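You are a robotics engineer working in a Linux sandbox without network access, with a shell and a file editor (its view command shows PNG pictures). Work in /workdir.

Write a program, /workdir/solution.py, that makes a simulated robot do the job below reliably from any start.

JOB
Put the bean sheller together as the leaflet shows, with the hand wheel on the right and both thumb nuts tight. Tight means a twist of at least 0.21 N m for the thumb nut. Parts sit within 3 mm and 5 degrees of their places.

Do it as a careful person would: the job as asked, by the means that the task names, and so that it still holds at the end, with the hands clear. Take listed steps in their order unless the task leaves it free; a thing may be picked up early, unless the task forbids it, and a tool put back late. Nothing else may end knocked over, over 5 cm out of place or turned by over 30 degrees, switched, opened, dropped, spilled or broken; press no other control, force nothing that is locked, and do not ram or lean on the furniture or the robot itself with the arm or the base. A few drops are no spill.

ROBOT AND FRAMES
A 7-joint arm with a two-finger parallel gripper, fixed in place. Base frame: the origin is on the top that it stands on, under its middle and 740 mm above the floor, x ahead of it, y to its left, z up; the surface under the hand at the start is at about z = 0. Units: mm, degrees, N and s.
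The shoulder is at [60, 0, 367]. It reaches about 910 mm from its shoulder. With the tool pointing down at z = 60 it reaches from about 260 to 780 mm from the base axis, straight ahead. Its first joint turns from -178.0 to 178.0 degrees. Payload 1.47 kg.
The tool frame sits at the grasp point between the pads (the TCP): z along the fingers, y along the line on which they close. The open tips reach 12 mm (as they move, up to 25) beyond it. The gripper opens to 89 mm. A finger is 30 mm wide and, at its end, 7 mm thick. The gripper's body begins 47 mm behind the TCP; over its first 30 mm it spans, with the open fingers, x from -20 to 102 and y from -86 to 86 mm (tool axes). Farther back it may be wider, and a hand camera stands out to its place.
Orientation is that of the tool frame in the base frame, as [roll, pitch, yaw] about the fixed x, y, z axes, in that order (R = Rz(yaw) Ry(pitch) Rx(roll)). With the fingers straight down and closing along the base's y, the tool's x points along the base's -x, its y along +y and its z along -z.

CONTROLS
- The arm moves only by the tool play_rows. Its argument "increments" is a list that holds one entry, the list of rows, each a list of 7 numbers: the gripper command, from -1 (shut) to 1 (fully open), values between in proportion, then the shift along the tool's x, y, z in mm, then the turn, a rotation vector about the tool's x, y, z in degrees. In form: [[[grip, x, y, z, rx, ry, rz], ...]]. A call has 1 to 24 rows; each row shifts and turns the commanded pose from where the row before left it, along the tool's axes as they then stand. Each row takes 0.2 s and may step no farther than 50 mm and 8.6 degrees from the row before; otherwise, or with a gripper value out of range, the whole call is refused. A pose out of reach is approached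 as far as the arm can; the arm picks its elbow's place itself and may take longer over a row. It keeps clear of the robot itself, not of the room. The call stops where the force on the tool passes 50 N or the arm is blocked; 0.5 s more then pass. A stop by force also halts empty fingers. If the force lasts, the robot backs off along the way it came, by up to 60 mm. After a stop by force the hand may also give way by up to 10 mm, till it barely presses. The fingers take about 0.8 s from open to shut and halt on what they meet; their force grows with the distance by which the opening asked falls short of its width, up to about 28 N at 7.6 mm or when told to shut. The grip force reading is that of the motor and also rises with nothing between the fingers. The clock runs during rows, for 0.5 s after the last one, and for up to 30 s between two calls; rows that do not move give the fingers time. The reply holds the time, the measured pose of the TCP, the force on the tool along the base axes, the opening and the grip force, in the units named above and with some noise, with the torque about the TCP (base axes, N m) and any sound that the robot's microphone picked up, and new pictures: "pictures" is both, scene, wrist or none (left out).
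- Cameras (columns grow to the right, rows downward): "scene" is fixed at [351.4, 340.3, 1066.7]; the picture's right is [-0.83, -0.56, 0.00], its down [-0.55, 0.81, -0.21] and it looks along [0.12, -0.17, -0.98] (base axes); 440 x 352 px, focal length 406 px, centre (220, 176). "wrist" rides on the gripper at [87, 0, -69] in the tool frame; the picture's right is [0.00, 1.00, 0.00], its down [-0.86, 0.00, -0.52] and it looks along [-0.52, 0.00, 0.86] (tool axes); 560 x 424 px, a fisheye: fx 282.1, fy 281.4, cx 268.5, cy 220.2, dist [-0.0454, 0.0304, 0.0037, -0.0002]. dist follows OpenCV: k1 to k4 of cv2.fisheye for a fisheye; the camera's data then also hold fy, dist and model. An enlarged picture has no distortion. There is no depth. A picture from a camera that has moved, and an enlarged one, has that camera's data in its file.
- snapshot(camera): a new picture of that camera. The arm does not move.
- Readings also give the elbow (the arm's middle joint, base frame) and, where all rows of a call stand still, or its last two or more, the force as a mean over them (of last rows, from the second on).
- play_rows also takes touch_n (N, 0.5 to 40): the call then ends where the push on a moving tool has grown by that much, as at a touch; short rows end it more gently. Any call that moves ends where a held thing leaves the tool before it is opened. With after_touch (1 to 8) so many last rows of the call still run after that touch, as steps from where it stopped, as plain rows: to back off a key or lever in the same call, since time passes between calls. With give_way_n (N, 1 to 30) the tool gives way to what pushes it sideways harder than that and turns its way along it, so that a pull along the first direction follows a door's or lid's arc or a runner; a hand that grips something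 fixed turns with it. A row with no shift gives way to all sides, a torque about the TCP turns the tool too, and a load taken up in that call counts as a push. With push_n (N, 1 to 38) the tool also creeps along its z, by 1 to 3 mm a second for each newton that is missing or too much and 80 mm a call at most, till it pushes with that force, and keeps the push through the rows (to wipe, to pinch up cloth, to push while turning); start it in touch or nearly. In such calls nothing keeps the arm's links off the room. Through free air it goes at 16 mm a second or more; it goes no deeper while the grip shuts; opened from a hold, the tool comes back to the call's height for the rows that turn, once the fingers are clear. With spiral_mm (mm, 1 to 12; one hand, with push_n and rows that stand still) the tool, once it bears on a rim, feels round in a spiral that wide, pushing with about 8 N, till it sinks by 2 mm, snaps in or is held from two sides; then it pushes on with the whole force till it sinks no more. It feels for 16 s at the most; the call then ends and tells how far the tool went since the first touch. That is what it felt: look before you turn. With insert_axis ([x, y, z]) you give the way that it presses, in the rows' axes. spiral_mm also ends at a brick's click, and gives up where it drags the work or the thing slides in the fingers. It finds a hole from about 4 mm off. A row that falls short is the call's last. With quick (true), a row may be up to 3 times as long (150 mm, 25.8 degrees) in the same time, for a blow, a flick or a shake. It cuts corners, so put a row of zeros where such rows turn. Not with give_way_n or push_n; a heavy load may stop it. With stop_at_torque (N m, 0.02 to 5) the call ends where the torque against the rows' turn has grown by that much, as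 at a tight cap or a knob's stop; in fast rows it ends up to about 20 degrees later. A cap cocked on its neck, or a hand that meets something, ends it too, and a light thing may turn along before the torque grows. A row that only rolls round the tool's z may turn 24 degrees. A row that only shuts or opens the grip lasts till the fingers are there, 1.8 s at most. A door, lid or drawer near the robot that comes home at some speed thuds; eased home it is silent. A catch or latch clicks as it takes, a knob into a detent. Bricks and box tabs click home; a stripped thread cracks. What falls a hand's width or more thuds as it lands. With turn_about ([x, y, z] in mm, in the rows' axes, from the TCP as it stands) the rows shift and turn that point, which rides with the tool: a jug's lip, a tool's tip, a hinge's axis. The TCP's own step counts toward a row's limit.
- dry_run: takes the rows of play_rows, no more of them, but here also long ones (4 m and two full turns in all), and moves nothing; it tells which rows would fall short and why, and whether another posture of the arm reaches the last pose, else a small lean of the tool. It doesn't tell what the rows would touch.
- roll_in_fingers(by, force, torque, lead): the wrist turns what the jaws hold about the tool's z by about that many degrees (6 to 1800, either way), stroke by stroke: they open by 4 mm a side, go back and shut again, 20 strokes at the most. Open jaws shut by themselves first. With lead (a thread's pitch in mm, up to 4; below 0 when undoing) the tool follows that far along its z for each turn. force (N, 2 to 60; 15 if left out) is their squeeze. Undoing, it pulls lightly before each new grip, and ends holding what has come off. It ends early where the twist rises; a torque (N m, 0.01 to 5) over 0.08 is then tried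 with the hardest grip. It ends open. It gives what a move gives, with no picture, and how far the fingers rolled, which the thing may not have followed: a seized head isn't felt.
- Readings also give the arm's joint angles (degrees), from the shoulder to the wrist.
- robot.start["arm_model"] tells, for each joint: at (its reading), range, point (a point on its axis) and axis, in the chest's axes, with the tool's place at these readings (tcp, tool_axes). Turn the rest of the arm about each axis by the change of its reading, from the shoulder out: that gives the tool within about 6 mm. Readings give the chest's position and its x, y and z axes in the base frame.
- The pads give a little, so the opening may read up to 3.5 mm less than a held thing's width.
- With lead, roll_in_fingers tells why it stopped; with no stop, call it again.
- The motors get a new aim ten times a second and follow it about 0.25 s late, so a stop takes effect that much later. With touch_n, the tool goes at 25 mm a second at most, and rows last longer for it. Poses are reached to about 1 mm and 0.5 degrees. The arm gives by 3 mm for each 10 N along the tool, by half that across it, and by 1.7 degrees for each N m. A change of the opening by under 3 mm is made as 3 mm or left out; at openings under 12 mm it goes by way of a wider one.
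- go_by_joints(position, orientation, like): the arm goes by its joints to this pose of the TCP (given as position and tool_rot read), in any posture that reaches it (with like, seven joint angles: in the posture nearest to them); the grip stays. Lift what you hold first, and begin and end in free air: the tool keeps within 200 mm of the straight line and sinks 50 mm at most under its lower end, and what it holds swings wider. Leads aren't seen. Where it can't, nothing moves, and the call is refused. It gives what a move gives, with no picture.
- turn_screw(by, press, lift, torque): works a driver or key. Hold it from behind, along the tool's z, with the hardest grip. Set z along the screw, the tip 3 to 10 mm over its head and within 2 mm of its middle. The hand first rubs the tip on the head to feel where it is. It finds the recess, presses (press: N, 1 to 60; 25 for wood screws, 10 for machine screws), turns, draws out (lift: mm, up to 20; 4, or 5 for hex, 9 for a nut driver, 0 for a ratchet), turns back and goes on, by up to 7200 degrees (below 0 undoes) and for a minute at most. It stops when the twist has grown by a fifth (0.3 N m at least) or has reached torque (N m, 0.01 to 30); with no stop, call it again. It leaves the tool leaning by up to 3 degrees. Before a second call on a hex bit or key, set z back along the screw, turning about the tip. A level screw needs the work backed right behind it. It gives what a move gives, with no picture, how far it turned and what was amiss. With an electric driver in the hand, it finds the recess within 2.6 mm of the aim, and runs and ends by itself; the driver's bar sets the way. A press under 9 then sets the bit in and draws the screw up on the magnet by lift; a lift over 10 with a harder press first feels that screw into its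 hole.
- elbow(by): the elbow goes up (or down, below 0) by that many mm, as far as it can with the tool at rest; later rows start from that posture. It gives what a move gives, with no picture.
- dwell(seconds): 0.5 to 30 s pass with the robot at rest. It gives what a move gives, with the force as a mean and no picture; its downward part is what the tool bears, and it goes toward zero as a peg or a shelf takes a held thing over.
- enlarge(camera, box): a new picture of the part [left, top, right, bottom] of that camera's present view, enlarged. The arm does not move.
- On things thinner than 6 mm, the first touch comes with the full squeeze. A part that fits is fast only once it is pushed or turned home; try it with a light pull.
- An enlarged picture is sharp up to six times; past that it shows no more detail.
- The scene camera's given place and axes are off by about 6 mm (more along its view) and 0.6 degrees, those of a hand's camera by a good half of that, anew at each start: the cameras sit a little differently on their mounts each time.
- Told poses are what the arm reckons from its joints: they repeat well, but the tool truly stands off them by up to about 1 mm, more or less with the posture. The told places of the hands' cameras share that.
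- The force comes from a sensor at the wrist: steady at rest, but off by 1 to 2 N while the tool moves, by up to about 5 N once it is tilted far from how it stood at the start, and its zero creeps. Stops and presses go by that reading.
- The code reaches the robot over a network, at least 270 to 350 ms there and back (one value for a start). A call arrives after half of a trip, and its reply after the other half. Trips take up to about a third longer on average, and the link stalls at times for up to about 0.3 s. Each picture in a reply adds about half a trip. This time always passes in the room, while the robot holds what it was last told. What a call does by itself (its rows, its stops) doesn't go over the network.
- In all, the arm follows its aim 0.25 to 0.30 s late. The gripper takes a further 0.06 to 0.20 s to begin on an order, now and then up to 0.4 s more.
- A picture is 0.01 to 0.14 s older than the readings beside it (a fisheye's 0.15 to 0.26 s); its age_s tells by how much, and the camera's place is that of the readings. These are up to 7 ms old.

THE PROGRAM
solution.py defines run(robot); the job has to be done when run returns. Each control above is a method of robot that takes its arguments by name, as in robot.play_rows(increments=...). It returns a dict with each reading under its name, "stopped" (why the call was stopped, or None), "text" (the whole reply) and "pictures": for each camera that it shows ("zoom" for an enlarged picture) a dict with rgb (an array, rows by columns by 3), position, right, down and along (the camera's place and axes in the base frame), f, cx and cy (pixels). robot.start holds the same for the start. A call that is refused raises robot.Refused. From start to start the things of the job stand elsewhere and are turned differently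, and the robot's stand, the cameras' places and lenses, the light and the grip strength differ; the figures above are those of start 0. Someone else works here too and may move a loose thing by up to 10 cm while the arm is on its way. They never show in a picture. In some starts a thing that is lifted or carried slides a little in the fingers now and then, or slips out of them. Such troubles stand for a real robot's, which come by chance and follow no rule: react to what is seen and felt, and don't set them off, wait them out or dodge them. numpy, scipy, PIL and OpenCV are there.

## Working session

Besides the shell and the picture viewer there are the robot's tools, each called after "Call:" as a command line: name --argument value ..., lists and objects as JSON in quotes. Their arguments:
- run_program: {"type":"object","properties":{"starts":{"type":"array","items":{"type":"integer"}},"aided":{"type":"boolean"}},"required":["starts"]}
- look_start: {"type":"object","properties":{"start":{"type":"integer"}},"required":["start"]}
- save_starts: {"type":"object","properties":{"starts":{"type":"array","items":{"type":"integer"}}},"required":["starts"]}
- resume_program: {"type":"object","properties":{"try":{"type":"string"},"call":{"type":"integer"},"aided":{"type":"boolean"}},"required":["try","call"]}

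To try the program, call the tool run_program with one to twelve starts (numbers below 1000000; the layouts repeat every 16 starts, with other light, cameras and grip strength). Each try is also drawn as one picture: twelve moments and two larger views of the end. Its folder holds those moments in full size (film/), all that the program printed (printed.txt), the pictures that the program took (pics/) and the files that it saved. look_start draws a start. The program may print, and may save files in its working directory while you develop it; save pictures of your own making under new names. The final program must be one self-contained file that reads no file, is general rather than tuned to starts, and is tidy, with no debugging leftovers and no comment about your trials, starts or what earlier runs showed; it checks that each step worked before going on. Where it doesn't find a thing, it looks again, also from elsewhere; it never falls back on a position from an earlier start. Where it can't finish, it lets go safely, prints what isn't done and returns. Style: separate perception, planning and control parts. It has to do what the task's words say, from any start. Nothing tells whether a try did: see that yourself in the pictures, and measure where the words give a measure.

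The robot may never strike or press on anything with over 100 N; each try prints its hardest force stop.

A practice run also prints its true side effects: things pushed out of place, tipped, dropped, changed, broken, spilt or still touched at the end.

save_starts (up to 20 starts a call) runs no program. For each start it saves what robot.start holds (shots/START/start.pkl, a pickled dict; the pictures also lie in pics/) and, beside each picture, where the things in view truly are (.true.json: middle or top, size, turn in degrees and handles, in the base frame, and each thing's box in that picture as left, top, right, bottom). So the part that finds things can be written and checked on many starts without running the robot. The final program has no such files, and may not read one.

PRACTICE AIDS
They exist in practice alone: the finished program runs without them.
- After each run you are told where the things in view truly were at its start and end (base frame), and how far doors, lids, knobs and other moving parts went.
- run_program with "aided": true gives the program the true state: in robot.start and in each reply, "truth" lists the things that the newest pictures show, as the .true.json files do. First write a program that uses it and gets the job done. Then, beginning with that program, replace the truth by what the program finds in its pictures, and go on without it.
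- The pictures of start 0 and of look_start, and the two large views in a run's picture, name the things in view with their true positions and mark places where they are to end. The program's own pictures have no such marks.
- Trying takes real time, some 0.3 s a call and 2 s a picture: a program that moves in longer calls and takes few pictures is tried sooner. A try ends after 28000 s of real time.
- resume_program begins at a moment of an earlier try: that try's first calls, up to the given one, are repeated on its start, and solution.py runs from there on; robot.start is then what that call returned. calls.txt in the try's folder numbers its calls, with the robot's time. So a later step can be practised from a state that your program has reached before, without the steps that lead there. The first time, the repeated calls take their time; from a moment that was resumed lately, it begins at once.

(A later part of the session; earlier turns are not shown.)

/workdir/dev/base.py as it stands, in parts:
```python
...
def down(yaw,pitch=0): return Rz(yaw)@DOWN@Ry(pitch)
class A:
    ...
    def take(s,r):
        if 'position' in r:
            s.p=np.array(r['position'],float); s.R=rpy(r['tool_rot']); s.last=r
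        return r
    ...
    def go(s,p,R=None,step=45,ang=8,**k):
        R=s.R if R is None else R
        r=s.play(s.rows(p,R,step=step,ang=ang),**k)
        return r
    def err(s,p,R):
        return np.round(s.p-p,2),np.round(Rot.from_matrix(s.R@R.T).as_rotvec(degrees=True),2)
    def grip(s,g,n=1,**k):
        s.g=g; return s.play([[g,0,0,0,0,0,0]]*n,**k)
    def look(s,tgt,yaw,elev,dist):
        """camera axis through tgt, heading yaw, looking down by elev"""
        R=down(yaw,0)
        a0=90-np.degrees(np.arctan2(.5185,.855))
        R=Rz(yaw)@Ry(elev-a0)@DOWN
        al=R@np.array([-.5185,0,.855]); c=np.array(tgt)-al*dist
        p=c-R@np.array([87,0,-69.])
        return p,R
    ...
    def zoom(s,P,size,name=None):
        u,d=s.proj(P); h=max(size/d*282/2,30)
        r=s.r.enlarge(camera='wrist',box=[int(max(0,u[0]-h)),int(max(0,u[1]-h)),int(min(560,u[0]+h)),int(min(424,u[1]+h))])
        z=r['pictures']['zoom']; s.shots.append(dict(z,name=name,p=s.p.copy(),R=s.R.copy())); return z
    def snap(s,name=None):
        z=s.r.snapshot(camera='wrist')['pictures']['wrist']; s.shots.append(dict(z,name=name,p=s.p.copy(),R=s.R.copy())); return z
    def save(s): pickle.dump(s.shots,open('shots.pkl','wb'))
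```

Call:
run_program --starts '[3]' --aided true

```text
start 3: the program ran to its end; ended at 56 s after 49 calls; force stops 0; side effects: none; picture: runs/004_start3/film.png
truly, at the start (base frame, mm): sheller frame middle [289.0, -175.0, 63.0], turned -96.0 degrees; roller bearing middle [548.0, 129.0, 14.0], turned -4.0 degrees; roller bearing middle [401.0, 79.0, 14.0], turned -133.0 degrees; roller bearing middle [412.0, 235.0, 14.0], turned -138.0 degrees; roller bearing middle [424.0, 163.0, 14.0], turned -177.0 degrees; drive roller middle [183.0, -394.0, 36.0], turned -94.0 degrees; pressure roller middle [255.0, -391.0, 36.0], turned -94.0 degrees; feed chute middle [263.0, 148.0, 37.0], turned 51.0 degrees; finger guard middle [530.0, 258.0, 18.0], turned 53.0 degrees; thumb nut middle [413.0, -275.0, 9.0], turned -123.0 degrees; thumb nut middle [459.0, -442.0, 9.0], turned 2.0 degrees; sheller leaflet middle [576.0, -150.0, 133.0], turned -90.0 degrees
truly, at the end (base frame, mm): sheller frame middle [289.0, -175.0, 63.0], turned -96.0 degrees; roller bearing middle [548.0, 129.0, 14.0], turned -4.0 degrees; roller bearing middle [401.0, 79.0, 14.0], turned -133.0 degrees; roller bearing middle [412.0, 235.0, 14.0], turned -138.0 degrees; roller bearing middle [424.0, 163.0, 14.0], turned -177.0 degrees; drive roller middle [183.0, -394.0, 36.0], turned -94.0 degrees; pressure roller middle [255.0, -391.0, 36.0], turned -94.0 degrees; feed chute middle [263.0, 148.0, 37.0], turned 51.0 degrees; finger guard middle [530.0, 258.0, 18.0], turned 53.0 degrees; thumb nut middle [413.0, -275.0, 9.0], turned -123.0 degrees; thumb nut middle [459.0, -442.0, 9.0], turned 2.0 degrees
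18.0]}, {'name': 'thumb nut', 'centre': [459.0, -442.0, 9.0], 'size': [28.0, 28.0, 18.0], 'yaw': 2.0, 'tilt': 0, 'foot_top_z': [0.0, 18.0]}, {'name': 'sheller leaflet', 'centre': [576.0, -150.0, 133.0], 'size': [420.0, 193.0, 265.0], 'yaw': -90.0, 'tilt': 0, 'foot_top_z': [0.0, 265.0]}]
leaf [ 454. -150.  271.] (array([-0.66,  0.3 ,  0.17]), array([0.09, 0.07, 0.14])) [-129.7, 56.4, 107.2, 147.0, -66.2, 48.3, -158.8] 1.8
frame [ 293. -175.  260.] (array([-0.19, -0.18, -0.7 ]), array([-0.  , -0.03, -0.  ])) [-129.1, 49.9, 110.1, 137.7, -43.3, 93.0, -165.2] 12.5
frame [ 206. -166.  220.] (array([ 8.91, -0.52,  3.36]), array([0.18, 2.76, 0.29])) [-169.1, 94.0, 118.1, 168.8, -63.9, 93.2, -173.4] 14.9
frame [ 235. -111.  220.] (array([-17.25, -46.94,   3.16]), array([ 1.32,  2.13, 36.49])) [-158.5, 111.8, 117.2, 168.8, -70.1, 110.7, -157.2] 17.2
frame [298. -92. 220.] (array([-72.02, -59.71,   2.96]), array([ 1.67,  1.52, 74.74])) [-152.3, 116.7, 117.9, 169.1, -72.5, 116.2, -144.7] 19.3
bear [420.  61.  86.] (array([0.46, 1.03, 0.42]), array([ 0.25, -0.01, -0.07])) [-79.2, 90.9, 82.0, 130.7, -74.4, 82.9, -87.4] 23.6
bear [377. 102. 102.] (array([ 0.64, -0.19,  0.97]), array([-0.02, -0.3 , -0.05])) [-70.9, 76.5, 86.1, 154.0, -99.0, 84.4, -52.6] 26.0
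bear [368.  79. 102.] (array([-0.68, -0.1 , -0.23]), array([0.1 , 0.37, 0.22])) [-89.0, 75.9, 83.0, 161.7, -105.6, 70.6, -104.1] 28.6
bear [378.  55. 102.] (array([-0.31,  0.34,  0.07]), array([-0.19,  0.04,  0.08])) [-98.6, 74.5, 79.7, 158.3, -97.1, 58.5, -166.8] 31.2
chute [281. 170. 156.] (array([ 0.45,  0.46, -0.6 ]), array([-0.16, -0.1 , -0.01])) [-44.5, 51.7, 87.5, 140.0, -49.3, 82.1, -148.3] 35.4
chute [220.  95. 160.] (array([27.18, 34.25, -2.28]), array([-13.74,  11.11,   0.1 ])) [-84.7, 63.2, 107.2, 167.7, -65.3, 70.7, -149.3] 37.6
chute [194. 148. 160.] (array([ 52.17, -18.5 ,  -2.38]), array([-7.64, 16.1 , 49.7 ])) [-85.1, 63.2, 107.4, 168.0, -65.5, 70.4, -148.2] 39.4
chute [210. 191. 160.] (array([ 29.15, -49.08,  -1.38]), array([-1.47, 15.11, 69.95])) [-69.5, 117.7, 99.6, 167.8, -87.8, 121.3, -115.3] 42.4
guard [541. 272. 139.] (array([-0.67, -1.2 , -1.32]), array([-0.32,  0.35, -0.04])) [-10.6, 88.6, 92.5, 76.3, -84.0, 113.9, -166.0] 46.8
guard [544. 247. 139.] (array([0.1 , 0.97, 0.28]), array([ 0.2 , -0.2 , -0.11])) [-34.1, 98.1, 97.0, 92.9, -76.6, 94.8, -82.9] 50.7
guard [475. 299. 141.] (array([ 0.13, -0.99, -0.08]), array([-0.14, -0.19, -0.1 ])) [-26.4, 84.8, 90.8, 115.9, -96.4, 96.7, -53.9] 53.2
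```

```bash
cd /workdir; cat > mont.py <<'E'
import pickle,sys,glob,numpy as np
from PIL import Image,ImageDraw
def mont(ims,cols,out,size=None,labels=None):
    if size: ims=[i.resize((size,int(size*i.size[1]/i.size[0])),Image.LANCZOS) for i in ims]
    w=max(i.size[0] for i in ims);h=max(i.size[1] for i in ims)
    W=Image.new('RGB',(w*cols,h*((len(ims)+cols-1)//cols)))
    for k,i in enumerate(ims):
        W.paste(i,((k%cols)*w,(k//cols)*h))
        if labels: ImageDraw.Draw(W).text(((k%cols)*w+3,(k//cols)*h+3),str(labels[k]),fill=(255,255,0))
    W.save(out)
if __name__=='__main__':
    S=pickle.load(open(glob.glob(f'runs/{sys.argv[1]}*/shots.pkl')[0],'rb'))
    idx=eval(sys.argv[2]); cols=int(sys.argv[3]); size=int(sys.argv[4]) if len(sys.argv)>4 else None
    idx=[i for i in idx if i<len(S)]
    mont([Image.fromarray(S[i]['rgb']) for i in idx],cols,sys.argv[5] if len(sys.argv)>5 else 'v/a.png',size,[f"{i} {S[i].get('name')}" for i in idx])
E
ls runs/004_start3; python3 mont.py 004 "range(1,13)" 4 440 v/a.png;  python3 mont.py 004 "range(13,21)" 4 480 v/b.png; python3 mont.py 004 "range(21,28)" 4 480 v/c.png
```

```text
calls.txt
film
film.png
pics
printed.txt
shots.pkl
solution.py
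```

View /workdir/v/a.png

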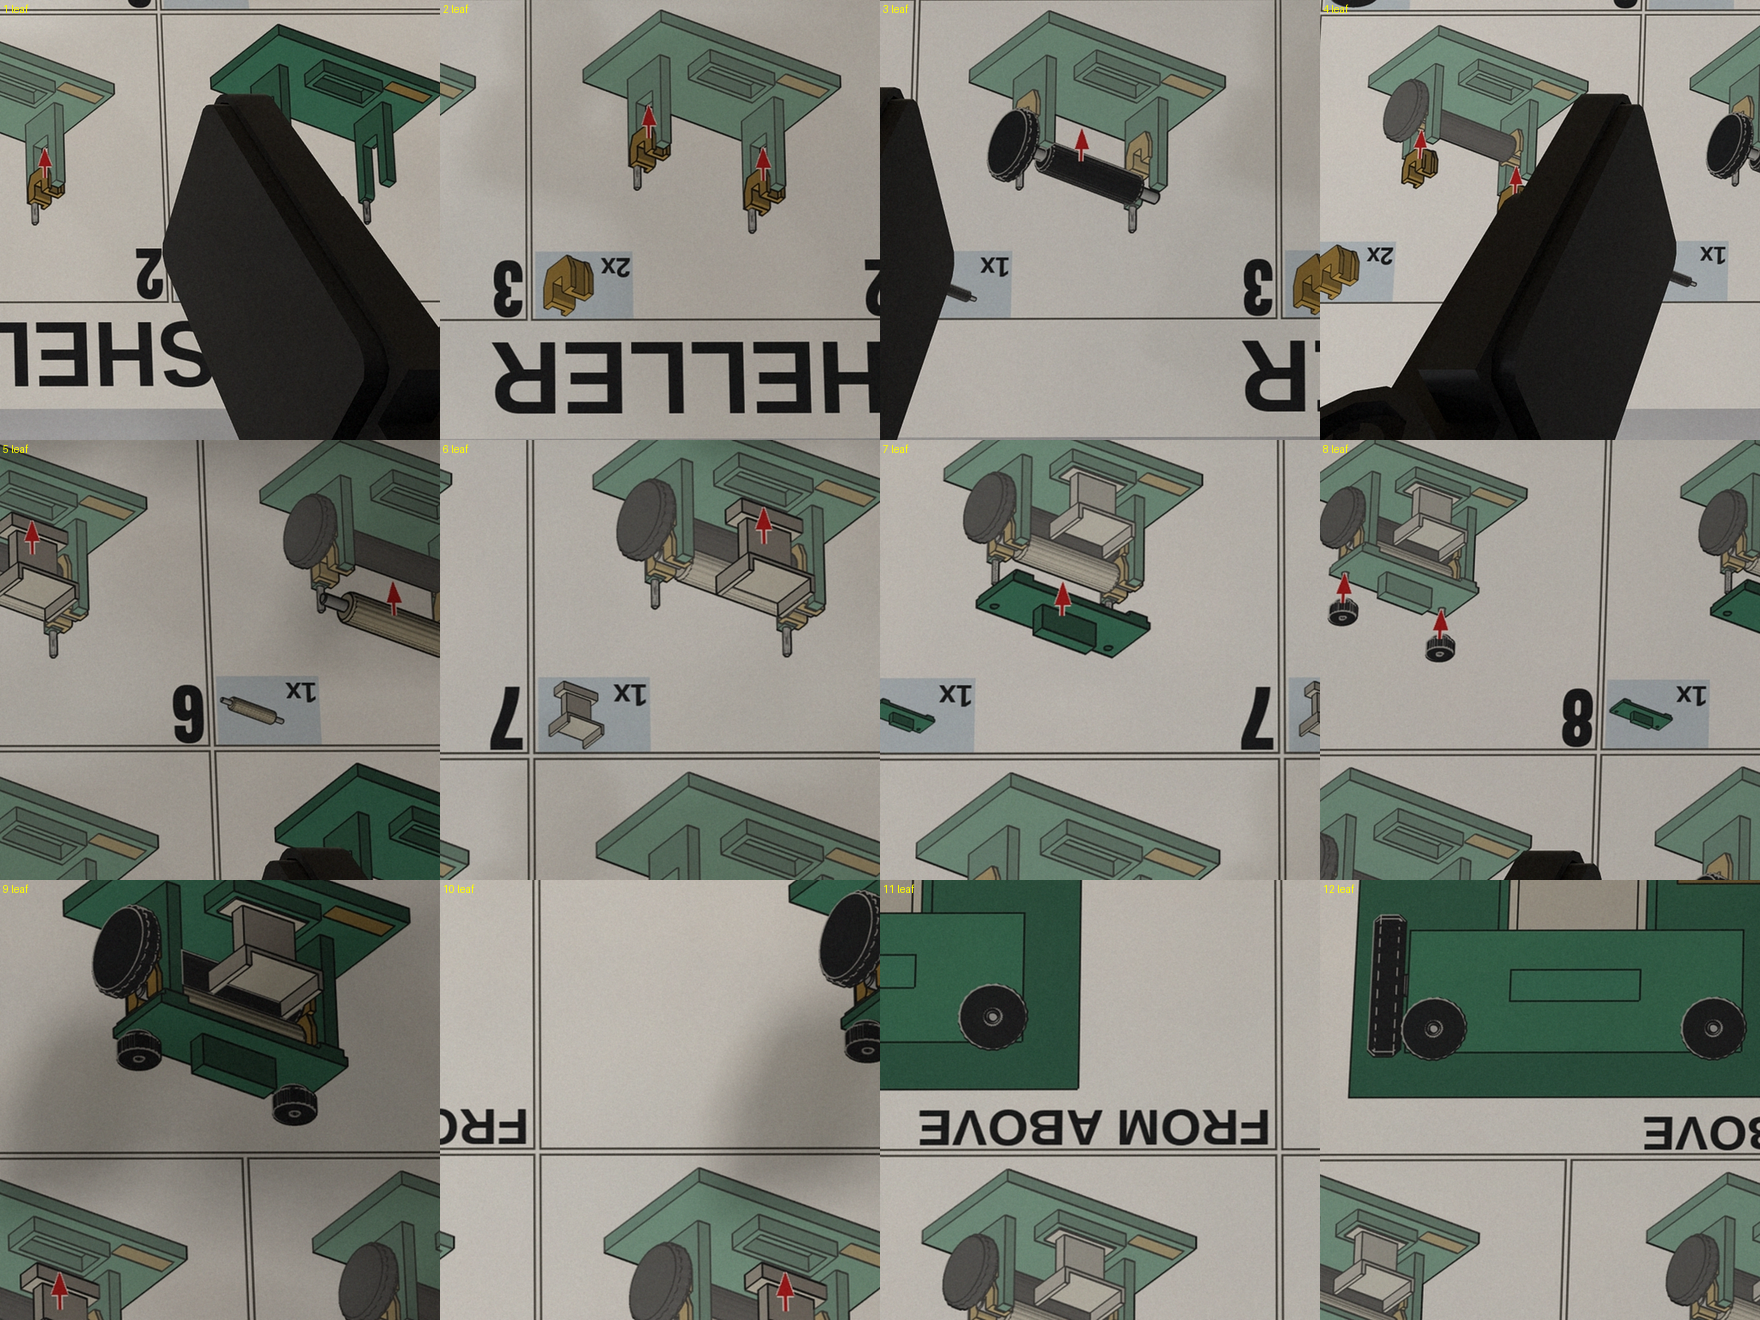

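View /workdir/v/b.png

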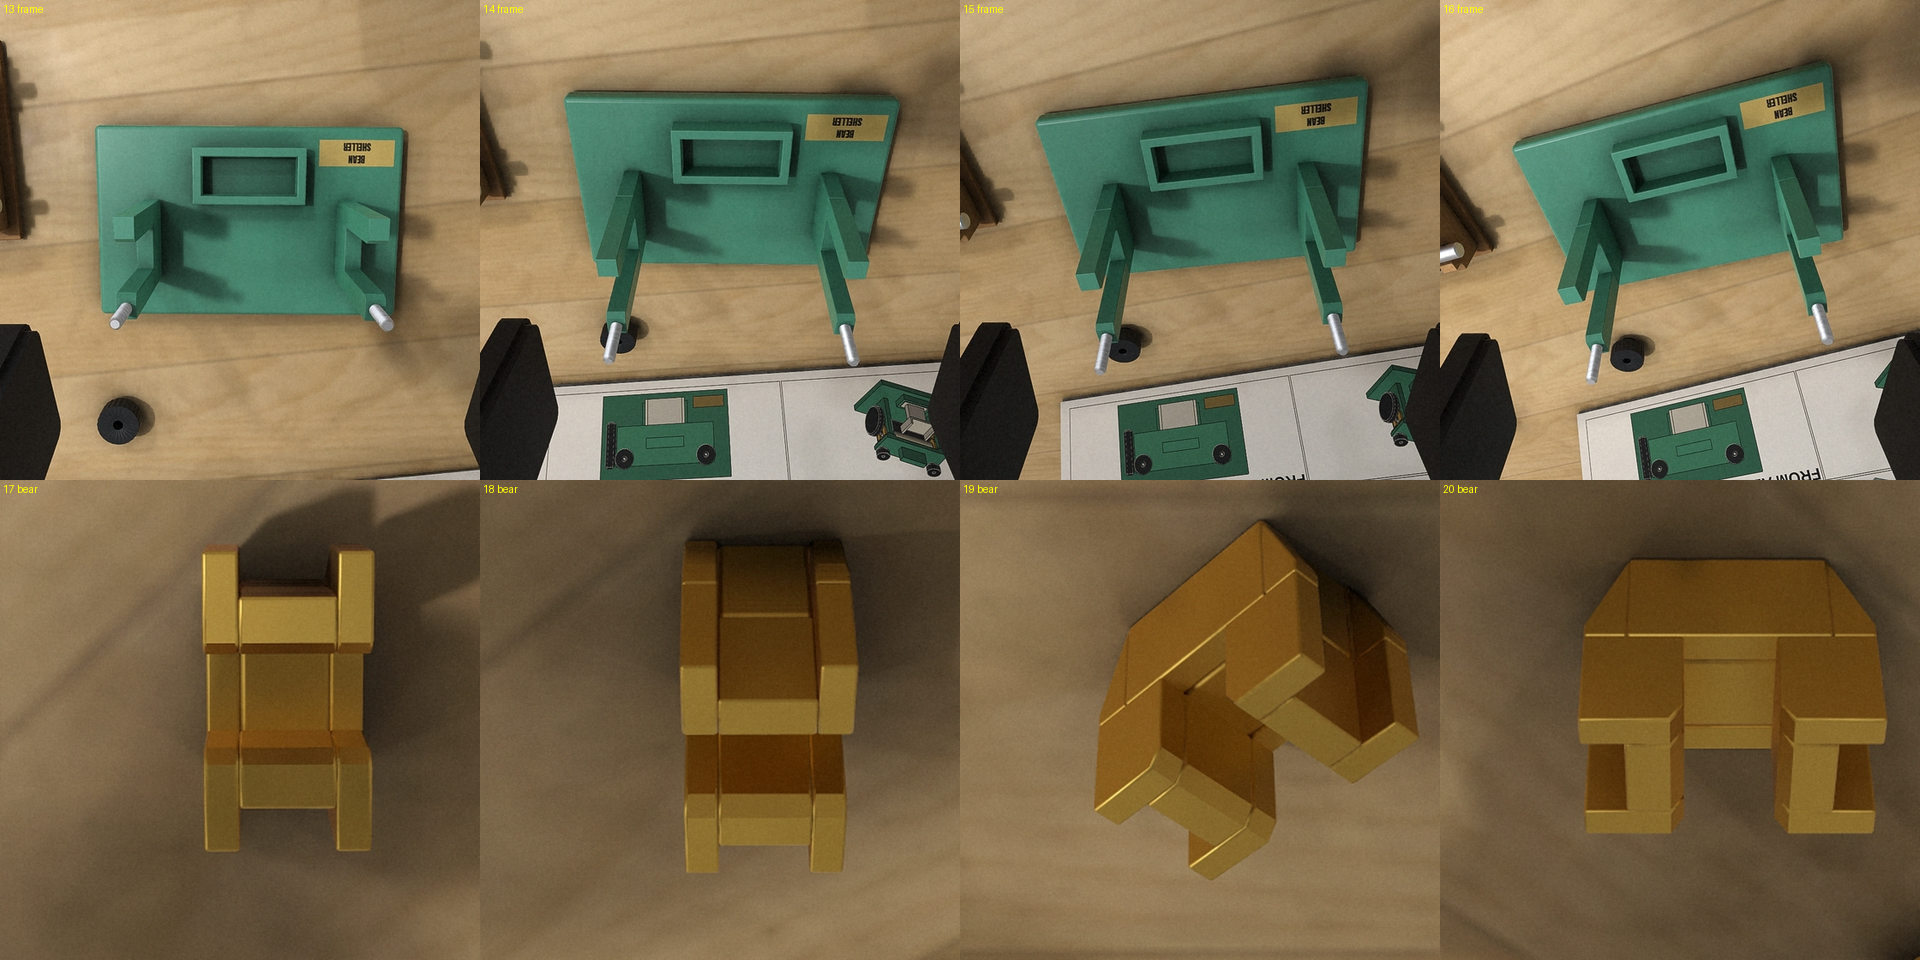

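View /workdir/v/c.png

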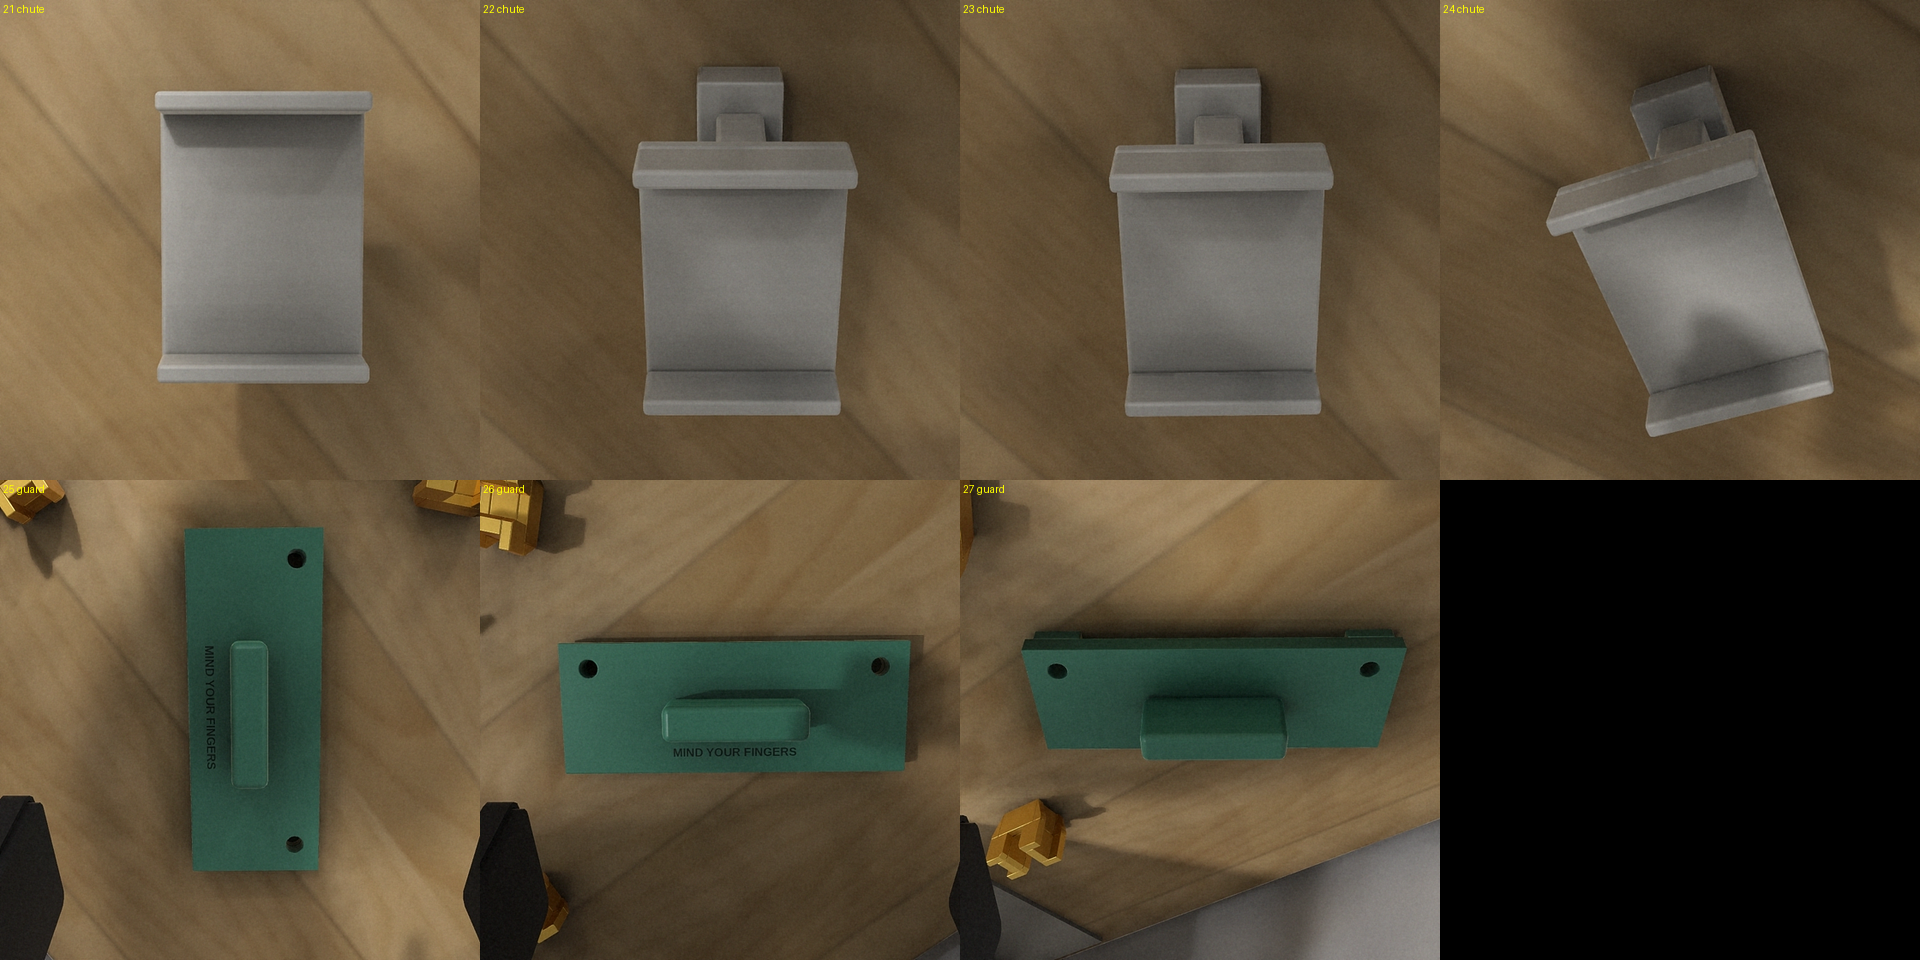

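```bash
cd /workdir; cat > k0.py <<'E'
import pickle,numpy as np
from scipy.spatial.transform import Rotation as Rot
np.set_printoptions(suppress=True,precision=2,linewidth=150)
for s in range(16):
    d=pickle.load(open(f'shots/{s}/start.pkl','rb')); m=d['arm_model']
    P=np.array(m['point']);Ax=np.array(m['axis']);t=np.array(m['tcp']);T=np.array(m['tool_axes']).T
    for j in range(6,-1,-1):
        R=Rot.from_rotvec(-Ax[j]/np.linalg.norm(Ax[j])*m['at'][j],degrees=True).as_matrix()
        P[j+1:]=(P[j+1:]-P[j])@R.T+P[j];Ax[j+1:]=Ax[j+1:]@R.T;t=R@(t-P[j])+P[j];T=R@T
    if s==0: print(P,Ax,T,sep='\n')
    w=d['pictures']['wrist'];R=Rot.from_euler('xyz',d['tool_rot'],degrees=True).as_matrix()
    print(s,d['chest position'],t,R.T@(w['position']-d['position']),R.T@w['along'],w['f'],w['fy'],w['cx'],w['cy'],w['dist'],w['rgb'].shape)
E
python3 k0.py
```

```text
[[ 60.     0.     0.  ]
 [ 60.     0.     0.  ]
 [ 59.97  -0.03 293.01]
 [112.5   -0.02 293.01]
 [ 34.94   0.01 635.46]
 [ 34.94   0.01 635.46]
 [-41.07  -0.04 732.47]]
[[ 0.  0.  1.]
 [ 0.  1.  0.]
 [-0. -0.  1.]
 [ 0.  1.  0.]
 [-0. -0.  1.]
 [ 0.  1.  0.]
 [-0. -0.  1.]]
[[-1. -0. -0.]
 [ 0. -1. -0.]
 [-0. -0.  1.]]
0 [0.1, 0.1, 366.9] [-41.09  -0.05 882.27] [ 86.9  -0.7 -68.6] [-0.52 -0.    0.86] 282.1 281.4 268.5 220.2 [-0.05  0.03  0.   -0.  ] (424, 560, 3)
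1 [-0.1, -0.0, 367.1] [-41.08  -0.06 882.37] [ 87.     0.27 -68.1 ] [-0.52 -0.    0.86] 282.1 281.4 268.5 220.2 [-0.05  0.03  0.   -0.  ] (424, 560, 3)
2 [0.1, 0.1, 366.9] [-40.94   0.06 882.24] [ 86.96   0.1  -68.5 ] [-0.52  0.    0.86] 282.1 281.4 268.5 220.2 [-0.05  0.03  0.   -0.  ] (424, 560, 3)
3 [-0.1, 0.0, 367.0] [-40.98   0.12 882.29] [ 87.4  -0.3 -68.2] [-0.52  0.    0.86] 282.1 281.4 268.5 220.2 [-0.05  0.03  0.   -0.  ] (424, 560, 3)
4 [0.1, -0.1, 367.0] [-41.     0.04 882.25] [ 87.1  -0.3 -68.3] [-0.52 -0.    0.86] 282.1 281.4 268.5 220.2 [-0.05  0.03  0.   -0.  ] (424, 560, 3)
5 [-0.0, -0.1, 367.0] [-41.06   0.05 882.34] [ 86.3    0.25 -68.3 ] [-0.52  0.    0.86] 282.1 281.4 268.5 220.2 [-0.05  0.03  0.   -0.  ] (424, 560, 3)
6 [-0.0, 0.1, 366.9] [-40.96  -0.19 882.27] [ 86.9   -0.13 -68.7 ] [-0.52 -0.    0.86] 282.1 281.4 268.5 220.2 [-0.05  0.03  0.   -0.  ] (424, 560, 3)
7 [0.1, -0.0, 367.0] [-40.94  -0.09 882.38] [ 86.7    0.56 -68.  ] [-0.52 -0.    0.86] 282.1 281.4 268.5 220.2 [-0.05  0.03  0.   -0.  ] (424, 560, 3)
8 [-0.0, -0.1, 367.1] [-41.09  -0.13 882.37] [ 87.02  -0.1  -68.65] [-0.52 -0.    0.86] 282.1 281.4 268.5 220.2 [-0.05  0.03  0.   -0.  ] (424, 560, 3)
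9 [0.1, 0.1, 367.0] [-40.9    0.03 882.38] [ 86.08  -0.37 -68.25] [-0.52  0.    0.86] 282.1 281.4 268.5 220.2 [-0.05  0.03  0.   -0.  ] (424, 560, 3)
10 [0.1, -0.0, 367.1] [-41.03   0.05 882.3 ] [ 86.7   0.3 -68.3] [-0.52 -0.    0.86] 282.1 281.4 268.5 220.2 [-0.05  0.03  0.   -0.  ] (424, 560, 3)
11 [-0.0, 0.0, 367.0] [-40.86   0.12 882.33] [ 86.6    0.25 -68.2 ] [-0.52  0.    0.85] 282.1 281.4 268.5 220.2 [-0.05  0.03  0.   -0.  ] (424, 560, 3)
12 [-0.1, 0.1, 367.0] [-41.08   0.03 882.37] [ 86.9    0.05 -68.1 ] [-0.52  0.    0.86] 282.1 281.4 268.5 220.2 [-0.05  0.03  0.   -0.  ] (424, 560, 3)
13 [0.1, -0.0, 366.9] [-41.06   0.08 882.3 ] [ 86.5   -0.28 -68.2 ] [-0.52  0.    0.86] 282.1 281.4 268.5 220.2 [-0.05  0.03  0.   -0.  ] (424, 560, 3)
14 [-0.0, -0.1, 367.0] [-40.76  -0.07 882.25] [ 86.6   -0.47 -68.2 ] [-0.52 -0.    0.86] 282.1 281.4 268.5 220.2 [-0.05  0.03  0.   -0.  ] (424, 560, 3)
15 [0.2, -0.0, 367.0] [-40.97   0.09 882.39] [ 87.    0.3 -68.6] [-0.52 -0.    0.86] 282.1 281.4 268.5 220.2 [-0.05  0.03  0.   -0.  ] (424, 560, 3)
```

View /workdir/runs/004_start3/film.png

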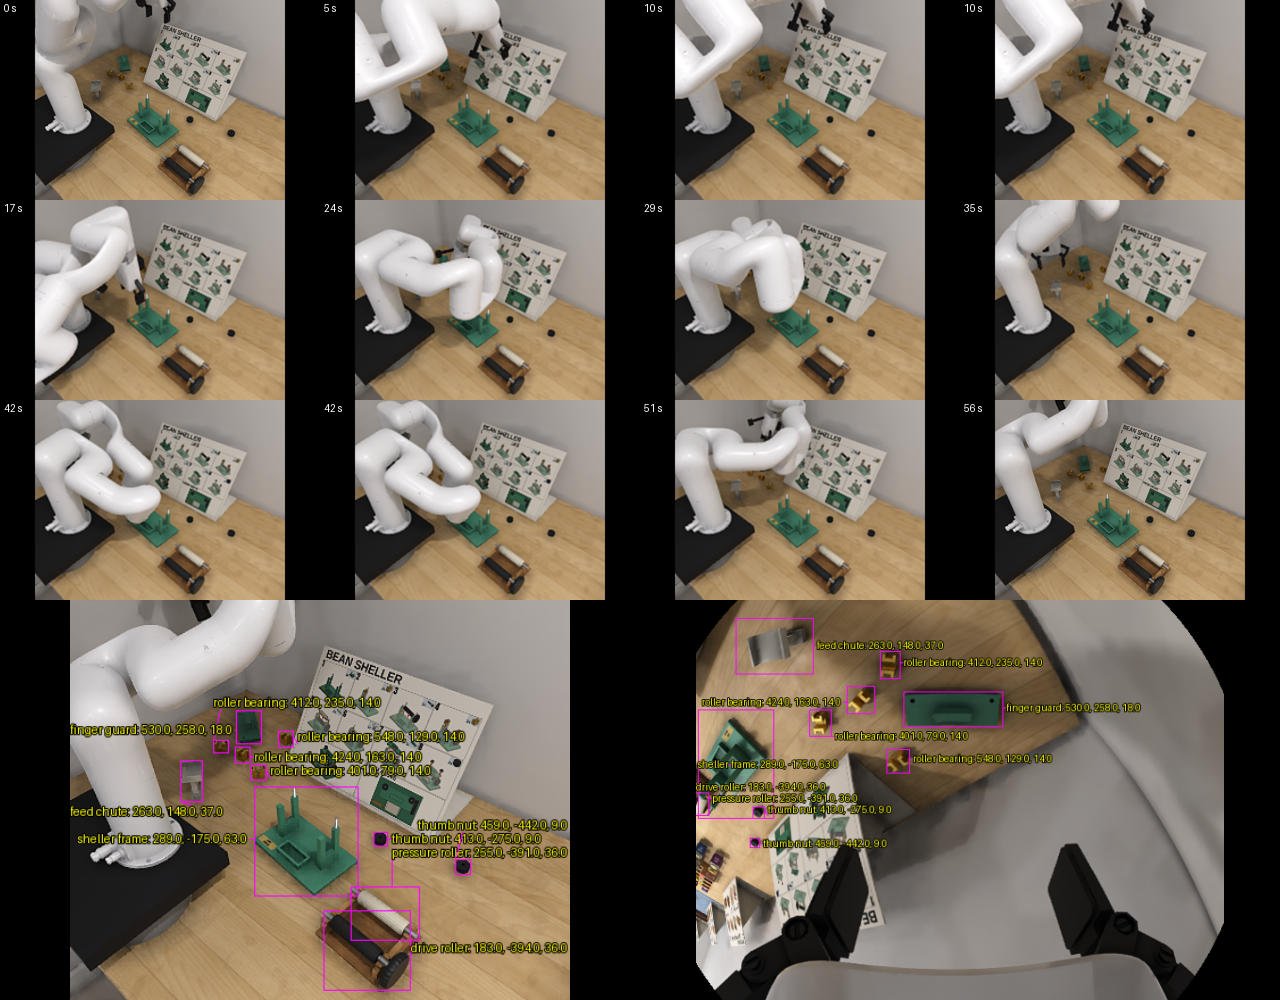

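```bash
cd /workdir; cat > o0.py <<'E'
import pickle,numpy as np,cv2
from PIL import Image
from mont import mont
def proj(c,P):
    v=(np.array(P,float)-c['position'])@np.array([c['right'],c['down'],c['along']]).T
    return np.stack([c['cx']+c['f']*v[...,0]/v[...,2],c['cy']+c['f']*v[...,1]/v[...,2]],-1)
ims=[]
for s in (0,2,5,8,9,11,13,14):
    c=pickle.load(open(f'shots/{s}/start.pkl','rb'))['pictures']['scene']
    im=cv2.resize(c['rgb'],None,fx=2,fy=2,interpolation=cv2.INTER_CUBIC)
    im=(255*(im/255.)**.6).astype(np.uint8)
    for z,col in((100,(255,0,0)),):
        for x in range(-250,251,50):
            for y in range(-200,201,50):
                u=proj(c,[x,y,z])*2+.5
                cv2.circle(im,tuple(np.round(u).astype(int)),2 if (x or y) else 5,col if x and y else (0,255,0),-1)
    ims.append(Image.fromarray(im))
mont(ims[:6],3,'v/a.png',640)
E
python3 o0.py
```

```text
(no output)
```

View /workdir/v/a.png

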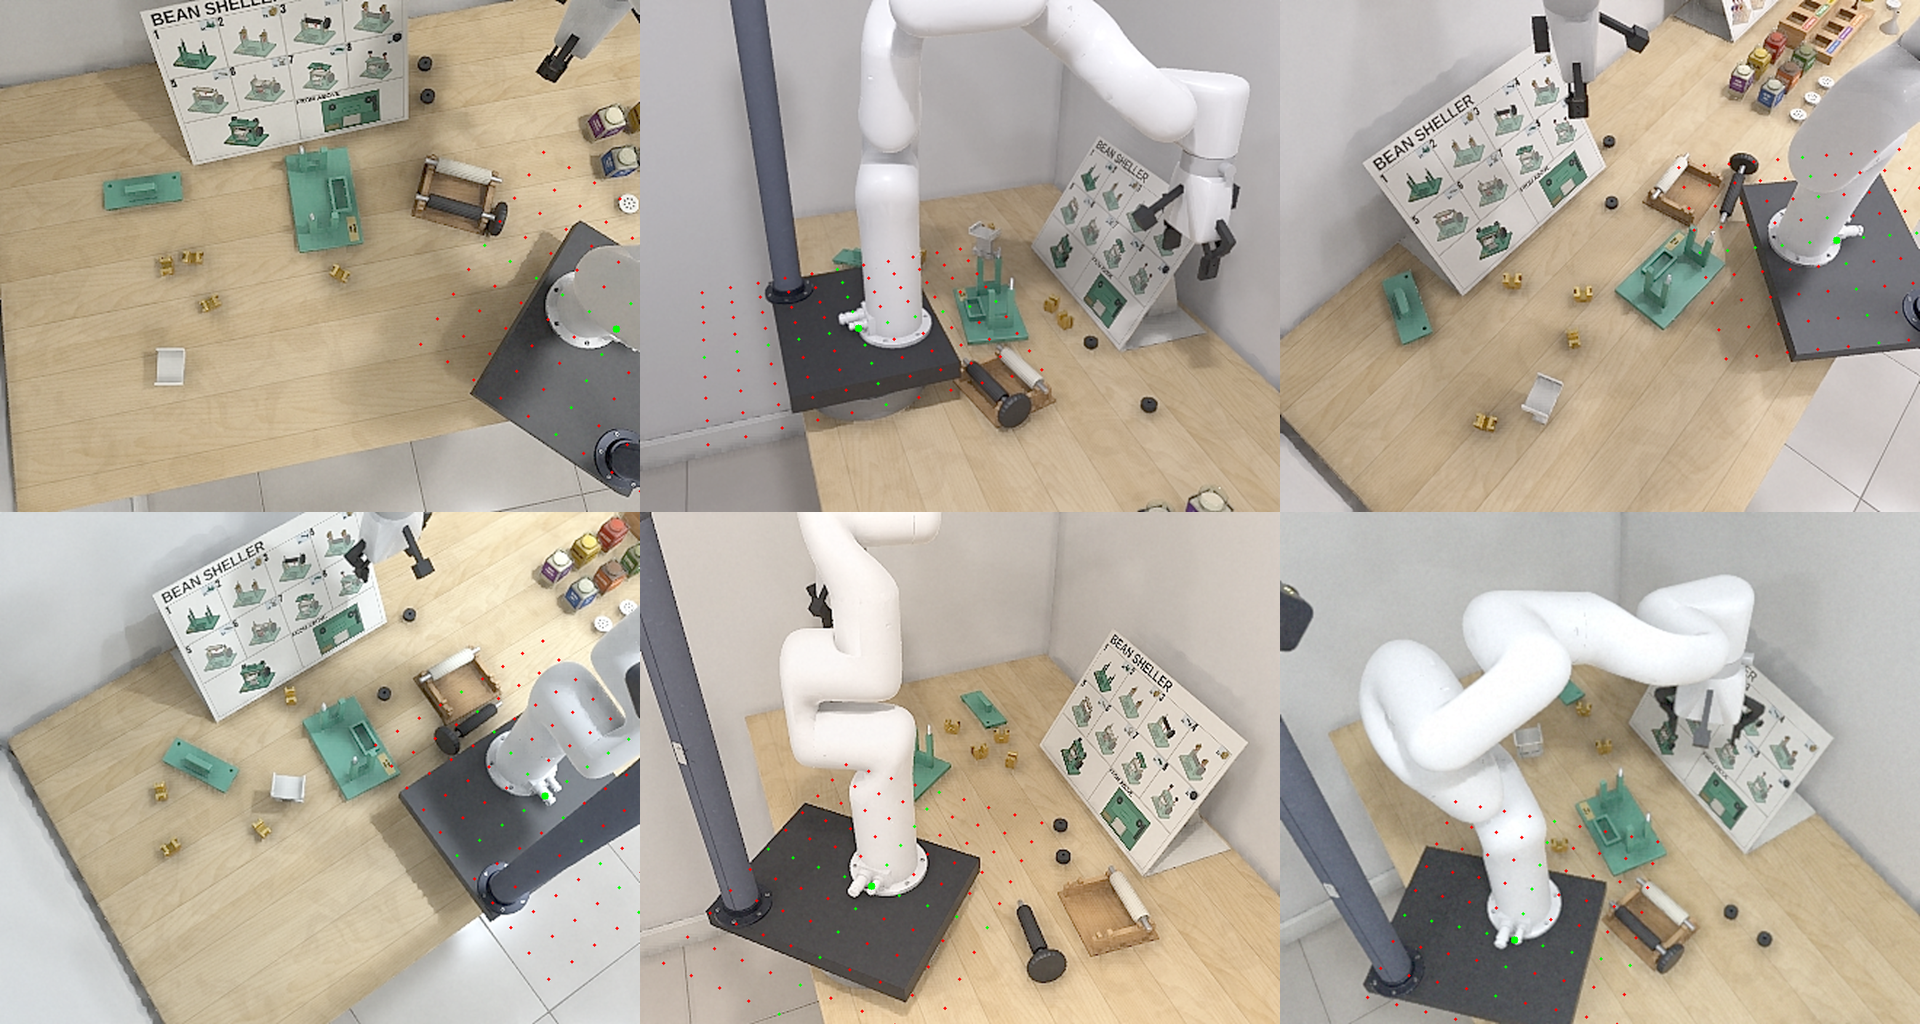

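```bash
cd /workdir; cat > o1.py <<'E'
import pickle,numpy as np
np.set_printoptions(suppress=True,precision=0)
def bp(s,u,v,z):
    c=pickle.load(open(f'shots/{s}/start.pkl','rb'))['pictures']['scene']
    u=u*440/640;v=v*440/640
    d=c['along']+c['right']*(u-c['cx'])/c['f']+c['down']*(v-c['cy'])/c['f']
    return c['position']+d*(z-c['position'][2])/d[2]
for s,pts in {0:[(580,222),(471,393),(628,495),(622,457)],2:[(958-640,362),(790-640,392),(790-640,292)],5:[(1741-1280,187),(1793-1280,354),(1878-1280,175)],8:[(400,793-512),(492,919-512),(503,888-512)],9:[(980-640,857-512),(906-640,986-512),(804-640,804-512),(707-640,908-512),(742-640,908-512)],11:[(1606-1280,881-512),(1426-1280,848-512),(1365-1280,986-512)]}.items():
    print(s,[bp(s,*p,100) for p in pts])
print('table')
for s,pts in {0:[(0,88),(140,68),(415,33),(25,512),(480,416),(0,300)],8:[(8,745-512),(160,650-512),(185,1024-512),(260,1024-512),(420,500-512)],5:[(0,346),(115,245),(0,440),(90,512),(490,512)],9:[(747-640,717-512),(1050-640,656-512),(1280-640,875-512),(820-640,1020-512)]}.items():
    print(s,[bp(s,*p,0) for p in pts])
E
python3 o1.py
```

```text
0 [array([ 135., -125.,  100.]), array([142., 220., 100.]), array([-138.,  216.,  100.]), array([-104.,  172.,  100.])]
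2 [array([ 132., -142.,  100.]), array([-129., -129.,  100.]), array([-96., 147., 100.])]
5 [array([ 140., -137.,  100.]), array([141., 204., 100.]), array([-133., -138.,  100.])]
8 [array([147., 216., 100.]), array([-122.,  217.,  100.]), array([-91., 168., 100.])]
9 [array([ 129., -135.,  100.]), array([-141., -137.,  100.]), array([119., 208., 100.]), array([-145.,  209.,  100.]), array([-122.,  159.,  100.])]
11 [array([ 145., -127.,  100.]), array([136., 214., 100.]), array([-134.,  210.,  100.])]
table
0 [array([1187.,  228.,    0.]), array([986.,  39.,   0.]), array([ 577., -332.,    0.]), array([642., 800.,   0.]), array([ 87., 233.,   0.]), array([913., 548.,   0.])]
8 [array([684., 788.,   0.]), array([706., 428.,   0.]), array([ 29., 752.,   0.]), array([-44., 642.,   0.]), array([ 721., -264.,    0.])]
5 [array([1012.,   54.,    0.]), array([ 826., -144.,    0.]), array([978., 223.,   0.]), array([819., 348.,   0.]), array([210., 414.,   0.])]
9 [array([410., 581.,   0.]), array([975.,  18.,   0.]), array([ 400., -614.,    0.]), array([-189.,  -12.,    0.])]
```

```bash
cd /workdir; cat >> dev/base.py <<'E'
JP=np.array([[60,0,367],[60,0,367],[60,0,660],[112.5,0,660],[35,0,1002.5],[35,0,1002.5],[-41,0,1099.5]],float)
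JA=np.array([[0,0,1],[0,1,0]]*3+[[0,0,1]],float)
LIM=np.array([[-175,175],[-116,118],[-175,175],[-3,168],[-175,175],[-95,178],[-175,175]],float)
def fk(q):
    R=np.eye(3);t=np.zeros(3);P=[];Ax=[]
    for j in range(7):
        P.append(R@JP[j]+t);Ax.append(R@JA[j])
        Rj=Rot.from_rotvec(JA[j]*q[j],degrees=True).as_matrix()
        t=t+R@(JP[j]-Rj@JP[j]);R=R@Rj
    return R@np.array([-41,0,1249.3])+t,R@np.diag([-1.,-1,1]),np.array(P),np.array(Ax)
def ik(p,R,q0,fix=2):
    q=np.array(q0,float);free=[j for j in range(7) if j!=fix]
    for it in range(80):
        pp,RR,P,Ax=fk(q);e=np.r_[p-pp,200*Rot.from_matrix(R@RR.T).as_rotvec()]
        if np.linalg.norm(e)<.02: return q
        J=np.vstack([np.cross(Ax,pp-P).T,200*Ax.T])[:,free]
        d=np.degrees(np.linalg.solve(J.T@J+np.eye(len(free))*25,J.T@e));d*=min(1,20/np.abs(d).max())
        q[free]+=d;q[6]=(q[6]+180)%360-180;q[:6]=np.clip(q[:6],LIM[:6,0],LIM[:6,1])
    return None
def torpy(R): return [float(x) for x in Rot.from_matrix(R).as_euler('xyz',degrees=True)]
def jgo(a,p,R,q=None):
    if q is None:
        az=np.degrees(np.arctan2(p[1],p[0]-60)); q=ik(np.array(p,float),R,[az,10,0,110,0,60,0])
    if q is None: print('no ik',p); return None
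    try: r=a.take(a.r.go_by_joints(position=[float(x) for x in p],orientation=torpy(R),like=[float(x) for x in q]))
    except a.r.Refused as e: print('refused',np.round(p),np.round(q),e); return None
    print('jgo',np.round(p),np.round(q),'->',r['joint angles'],*a.err(p,R),r['clock'],r['stopped'])
    return r
E
cat > dev/e2.py <<'E'
def run(robot):
    a=A(robot)
    c=robot.start['pictures']['scene']
    def sz(P,size,name):
        v=(np.array(P)-c['position'])@np.array([c['right'],c['down'],c['along']]).T
        u=c['cx']+c['f']*v[0]/v[2];w=c['cy']+c['f']*v[1]/v[2];h=size/2/v[2]*c['f']
        z=robot.enlarge(camera='scene',box=[int(u-h),int(w-h),int(u+h),int(w+h)])['pictures']['zoom']
        a.shots.append(dict(z,name=name,p=a.p.copy(),R=a.R.copy()))
    P=np.array([330,-30,250.])
    h=np.degrees(np.arctan2(P[1]-c['position'][1],P[0]-c['position'][0]))
    r=jgo(a,P,down(h+180)); print(r['text'])
    for g in (1,0.3,-.3,-1):
        r=a.grip(g);print(g,r['grip_width'],r['clock']); sz(P+[0,0,45],210,f'g{g}'); a.snap(f'g{g}')
    jgo(a,P,down(h+90))
    sz(P+[0,0,45],250,'side'); a.grip(1); sz(P+[0,0,45],250,'side')
    jgo(a,P+[0,0,-100],down(h+90));sz(P+[0,0,20],330,'side')
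    jgo(a,P+[0,0,0],down(h+90))
    def view(t,yaw,el,d,size,name):
        p,R=a.look(t,yaw,el,d); 
        if jgo(a,p,R): return a.zoom(t,size,name)
    jgo(a,[400,0,300],down(180))
    D=[320,-13,36]
    view(D,153,80,260,190,'drive'); view(D,153,60,260,190,'drive');view(D,-117,70,260,190,'drive');view(D,63,70,260,190,'drive')
    D=[388,-38,36]
    view(D,153,80,260,190,'press')
    a.go(a.p+[0,0,100])
    jgo(a,[400,100,300],down(180))
    view([428,106,9],120,80,200,50,'nut');view([428,106,9],110,45,200,50,'nut')
    a.go(a.p+[0,0,150])
    jgo(a,[400,350,300],down(180))
    view([403,409,37],173,45,240,110,'chute');view([403,409,37],173,30,240,110,'chute');view([403,409,37],263,35,240,110,'chute')
    a.go(a.p+[0,0,150])
    F=[322,250,60]
    view(F,180,80,300,230,'frame');view(F,180,55,300,230,'frame');view(F,-90,55,300,230,'frame');
    for dy in (-60,60):
        a.zoom([330,250+dy,95],90,'post')
    view(F,130,55,300,230,'frame')
    for dy in (-60,60):
        a.zoom([330,250+dy,95],90,'post')
    a.save()
E
cat dev/base.py dev/e2.py > solution.py
```

```text
(no output)
```

Call:
run_program --starts '[14]' --aided true

```text
start 14: the program crashed; ended at 19 s after 18 calls; force stops 0; side effects: none; picture: runs/005_start14/film.png
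truly, at the start (base frame, mm): sheller frame middle [322.0, 250.0, 63.0], turned -90.0 degrees; roller bearing middle [296.0, 404.0, 14.0], turned 49.0 degrees; roller bearing middle [437.0, 254.0, 14.0], turned 126.0 degrees; roller bearing middle [351.0, 115.0, 14.0], turned -163.0 degrees; roller bearing middle [208.0, 350.0, 14.0], turned -147.0 degrees; drive roller middle [320.0, -13.0, 36.0], turned -117.0 degrees; pressure roller middle [388.0, -38.0, 36.0], turned -117.0 degrees; feed chute middle [403.0, 409.0, 37.0], turned -7.0 degrees; finger guard middle [421.0, 654.0, 18.0], turned 70.0 degrees; thumb nut middle [443.0, 197.0, 9.0], turned 114.0 degrees; thumb nut middle [428.0, 106.0, 9.0], turned 148.0 degrees; sheller leaflet middle [576.0, 250.0, 133.0], turned -90.0 degrees
truly, at the end (base frame, mm): sheller frame middle [322.0, 250.0, 63.0], turned -90.0 degrees; roller bearing middle [296.0, 404.0, 14.0], turned 49.0 degrees; roller bearing middle [437.0, 254.0, 14.0], turned 126.0 degrees; roller bearing middle [351.0, 115.0, 14.0], turned -163.0 degrees; roller bearing middle [208.0, 350.0, 14.0], turned -147.0 degrees; drive roller middle [320.0, -13.0, 36.0], turned -117.0 degrees; pressure roller middle [388.0, -38.0, 36.0], turned -117.0 degrees; feed chute middle [403.0, 409.0, 37.0], turned -7.0 degrees; finger guard middle [421.0, 654.0, 18.0], turned 70.0 degrees; thumb nut middle [443.0, 197.0, 9.0], turned 114.0 degrees; thumb nut middle [428.0, 106.0, 9.0], turned 148.0 degrees; roller rest middle [355.0, -22.0, 20.0], turned -117.0 degrees; celery salt jar middle [294.0, -326.0, 41.0], turned -93.0 degrees; onion powder jar middle [374.0, -326.0, 41.0], turned -83.0 degrees; sheller leaflet middle [576.0, 250.0, 133.0],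 turned -90.0 degrees; jar sifter middle [220.0, -335.0, 8.0], turned -90.0 degrees
jgo [330. -30. 250.] [ -6. -35.   0. 161.  -0.  54. -65.] -> [-5.4, -35.2, -1.2, 161.4, -0.6, 53.9, -65.1] [-0.3 -0.6 -0.2] [ 0.19  0.12 -0.07] 2.2 None
clock: 2.2
position: [329.7, -30.6, 249.8]
tool_rot: [-179.8, -0.1, 59.0]
force: [0.0, 0.3, -0.3]
moment: [-0.06, 0.01, 0.0]
grip_width: 88.8
grip_force: 0.0
joint angles: [-5.4, -35.2, -1.2, 161.4, -0.6, 53.9, -65.1]
elbow: [-65.0, 11.2, 637.0]
chest position: [-0.0, -0.1, 367.0]
chest axes: [[1.0, -0.0001, 0.0], [0.0001, 1.0, 0.0], [0.0, 0.0, 1.0]]
1 88.8 3.3
0.3 58.0 6.1
-0.3 30.8 8.7
-1 0.0 11.3
jgo [330. -30. 250.] [ -6. -35.   0. 161.  -0.  54.  25.] -> [-6.5, -35.4, 0.1, 161.5, 0.1, 53.9, 24.6] [-0.3 -0.4  0.5] [-0.    0.   -0.07] 15.3 None
no ik [330. -30. 150.]
Traceback (most recent call last):
  File "solution.py", line 101, in run
    jgo(a,P+[0,0,-100],down(h+90));sz(P+[0,0,20],330,'side')
                                   ~~^^^^^^^^^^^^^^^^^^^^^^^
  File "solution.py", line 92, in sz
    z=robot.enlarge(camera='scene',box=[int(u-h),int(w-h),int(u+h),int(w+h)])['pictures']['zoom']
      ~~~~~~~~~~~~~^^^^^^^^^^^^^^^^^^^^^^^^^^^^^^^^^^^^^^^^^^^^^^^^^^^^^^^^^^
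Refused: -2 is not a number from 0 to 352
```

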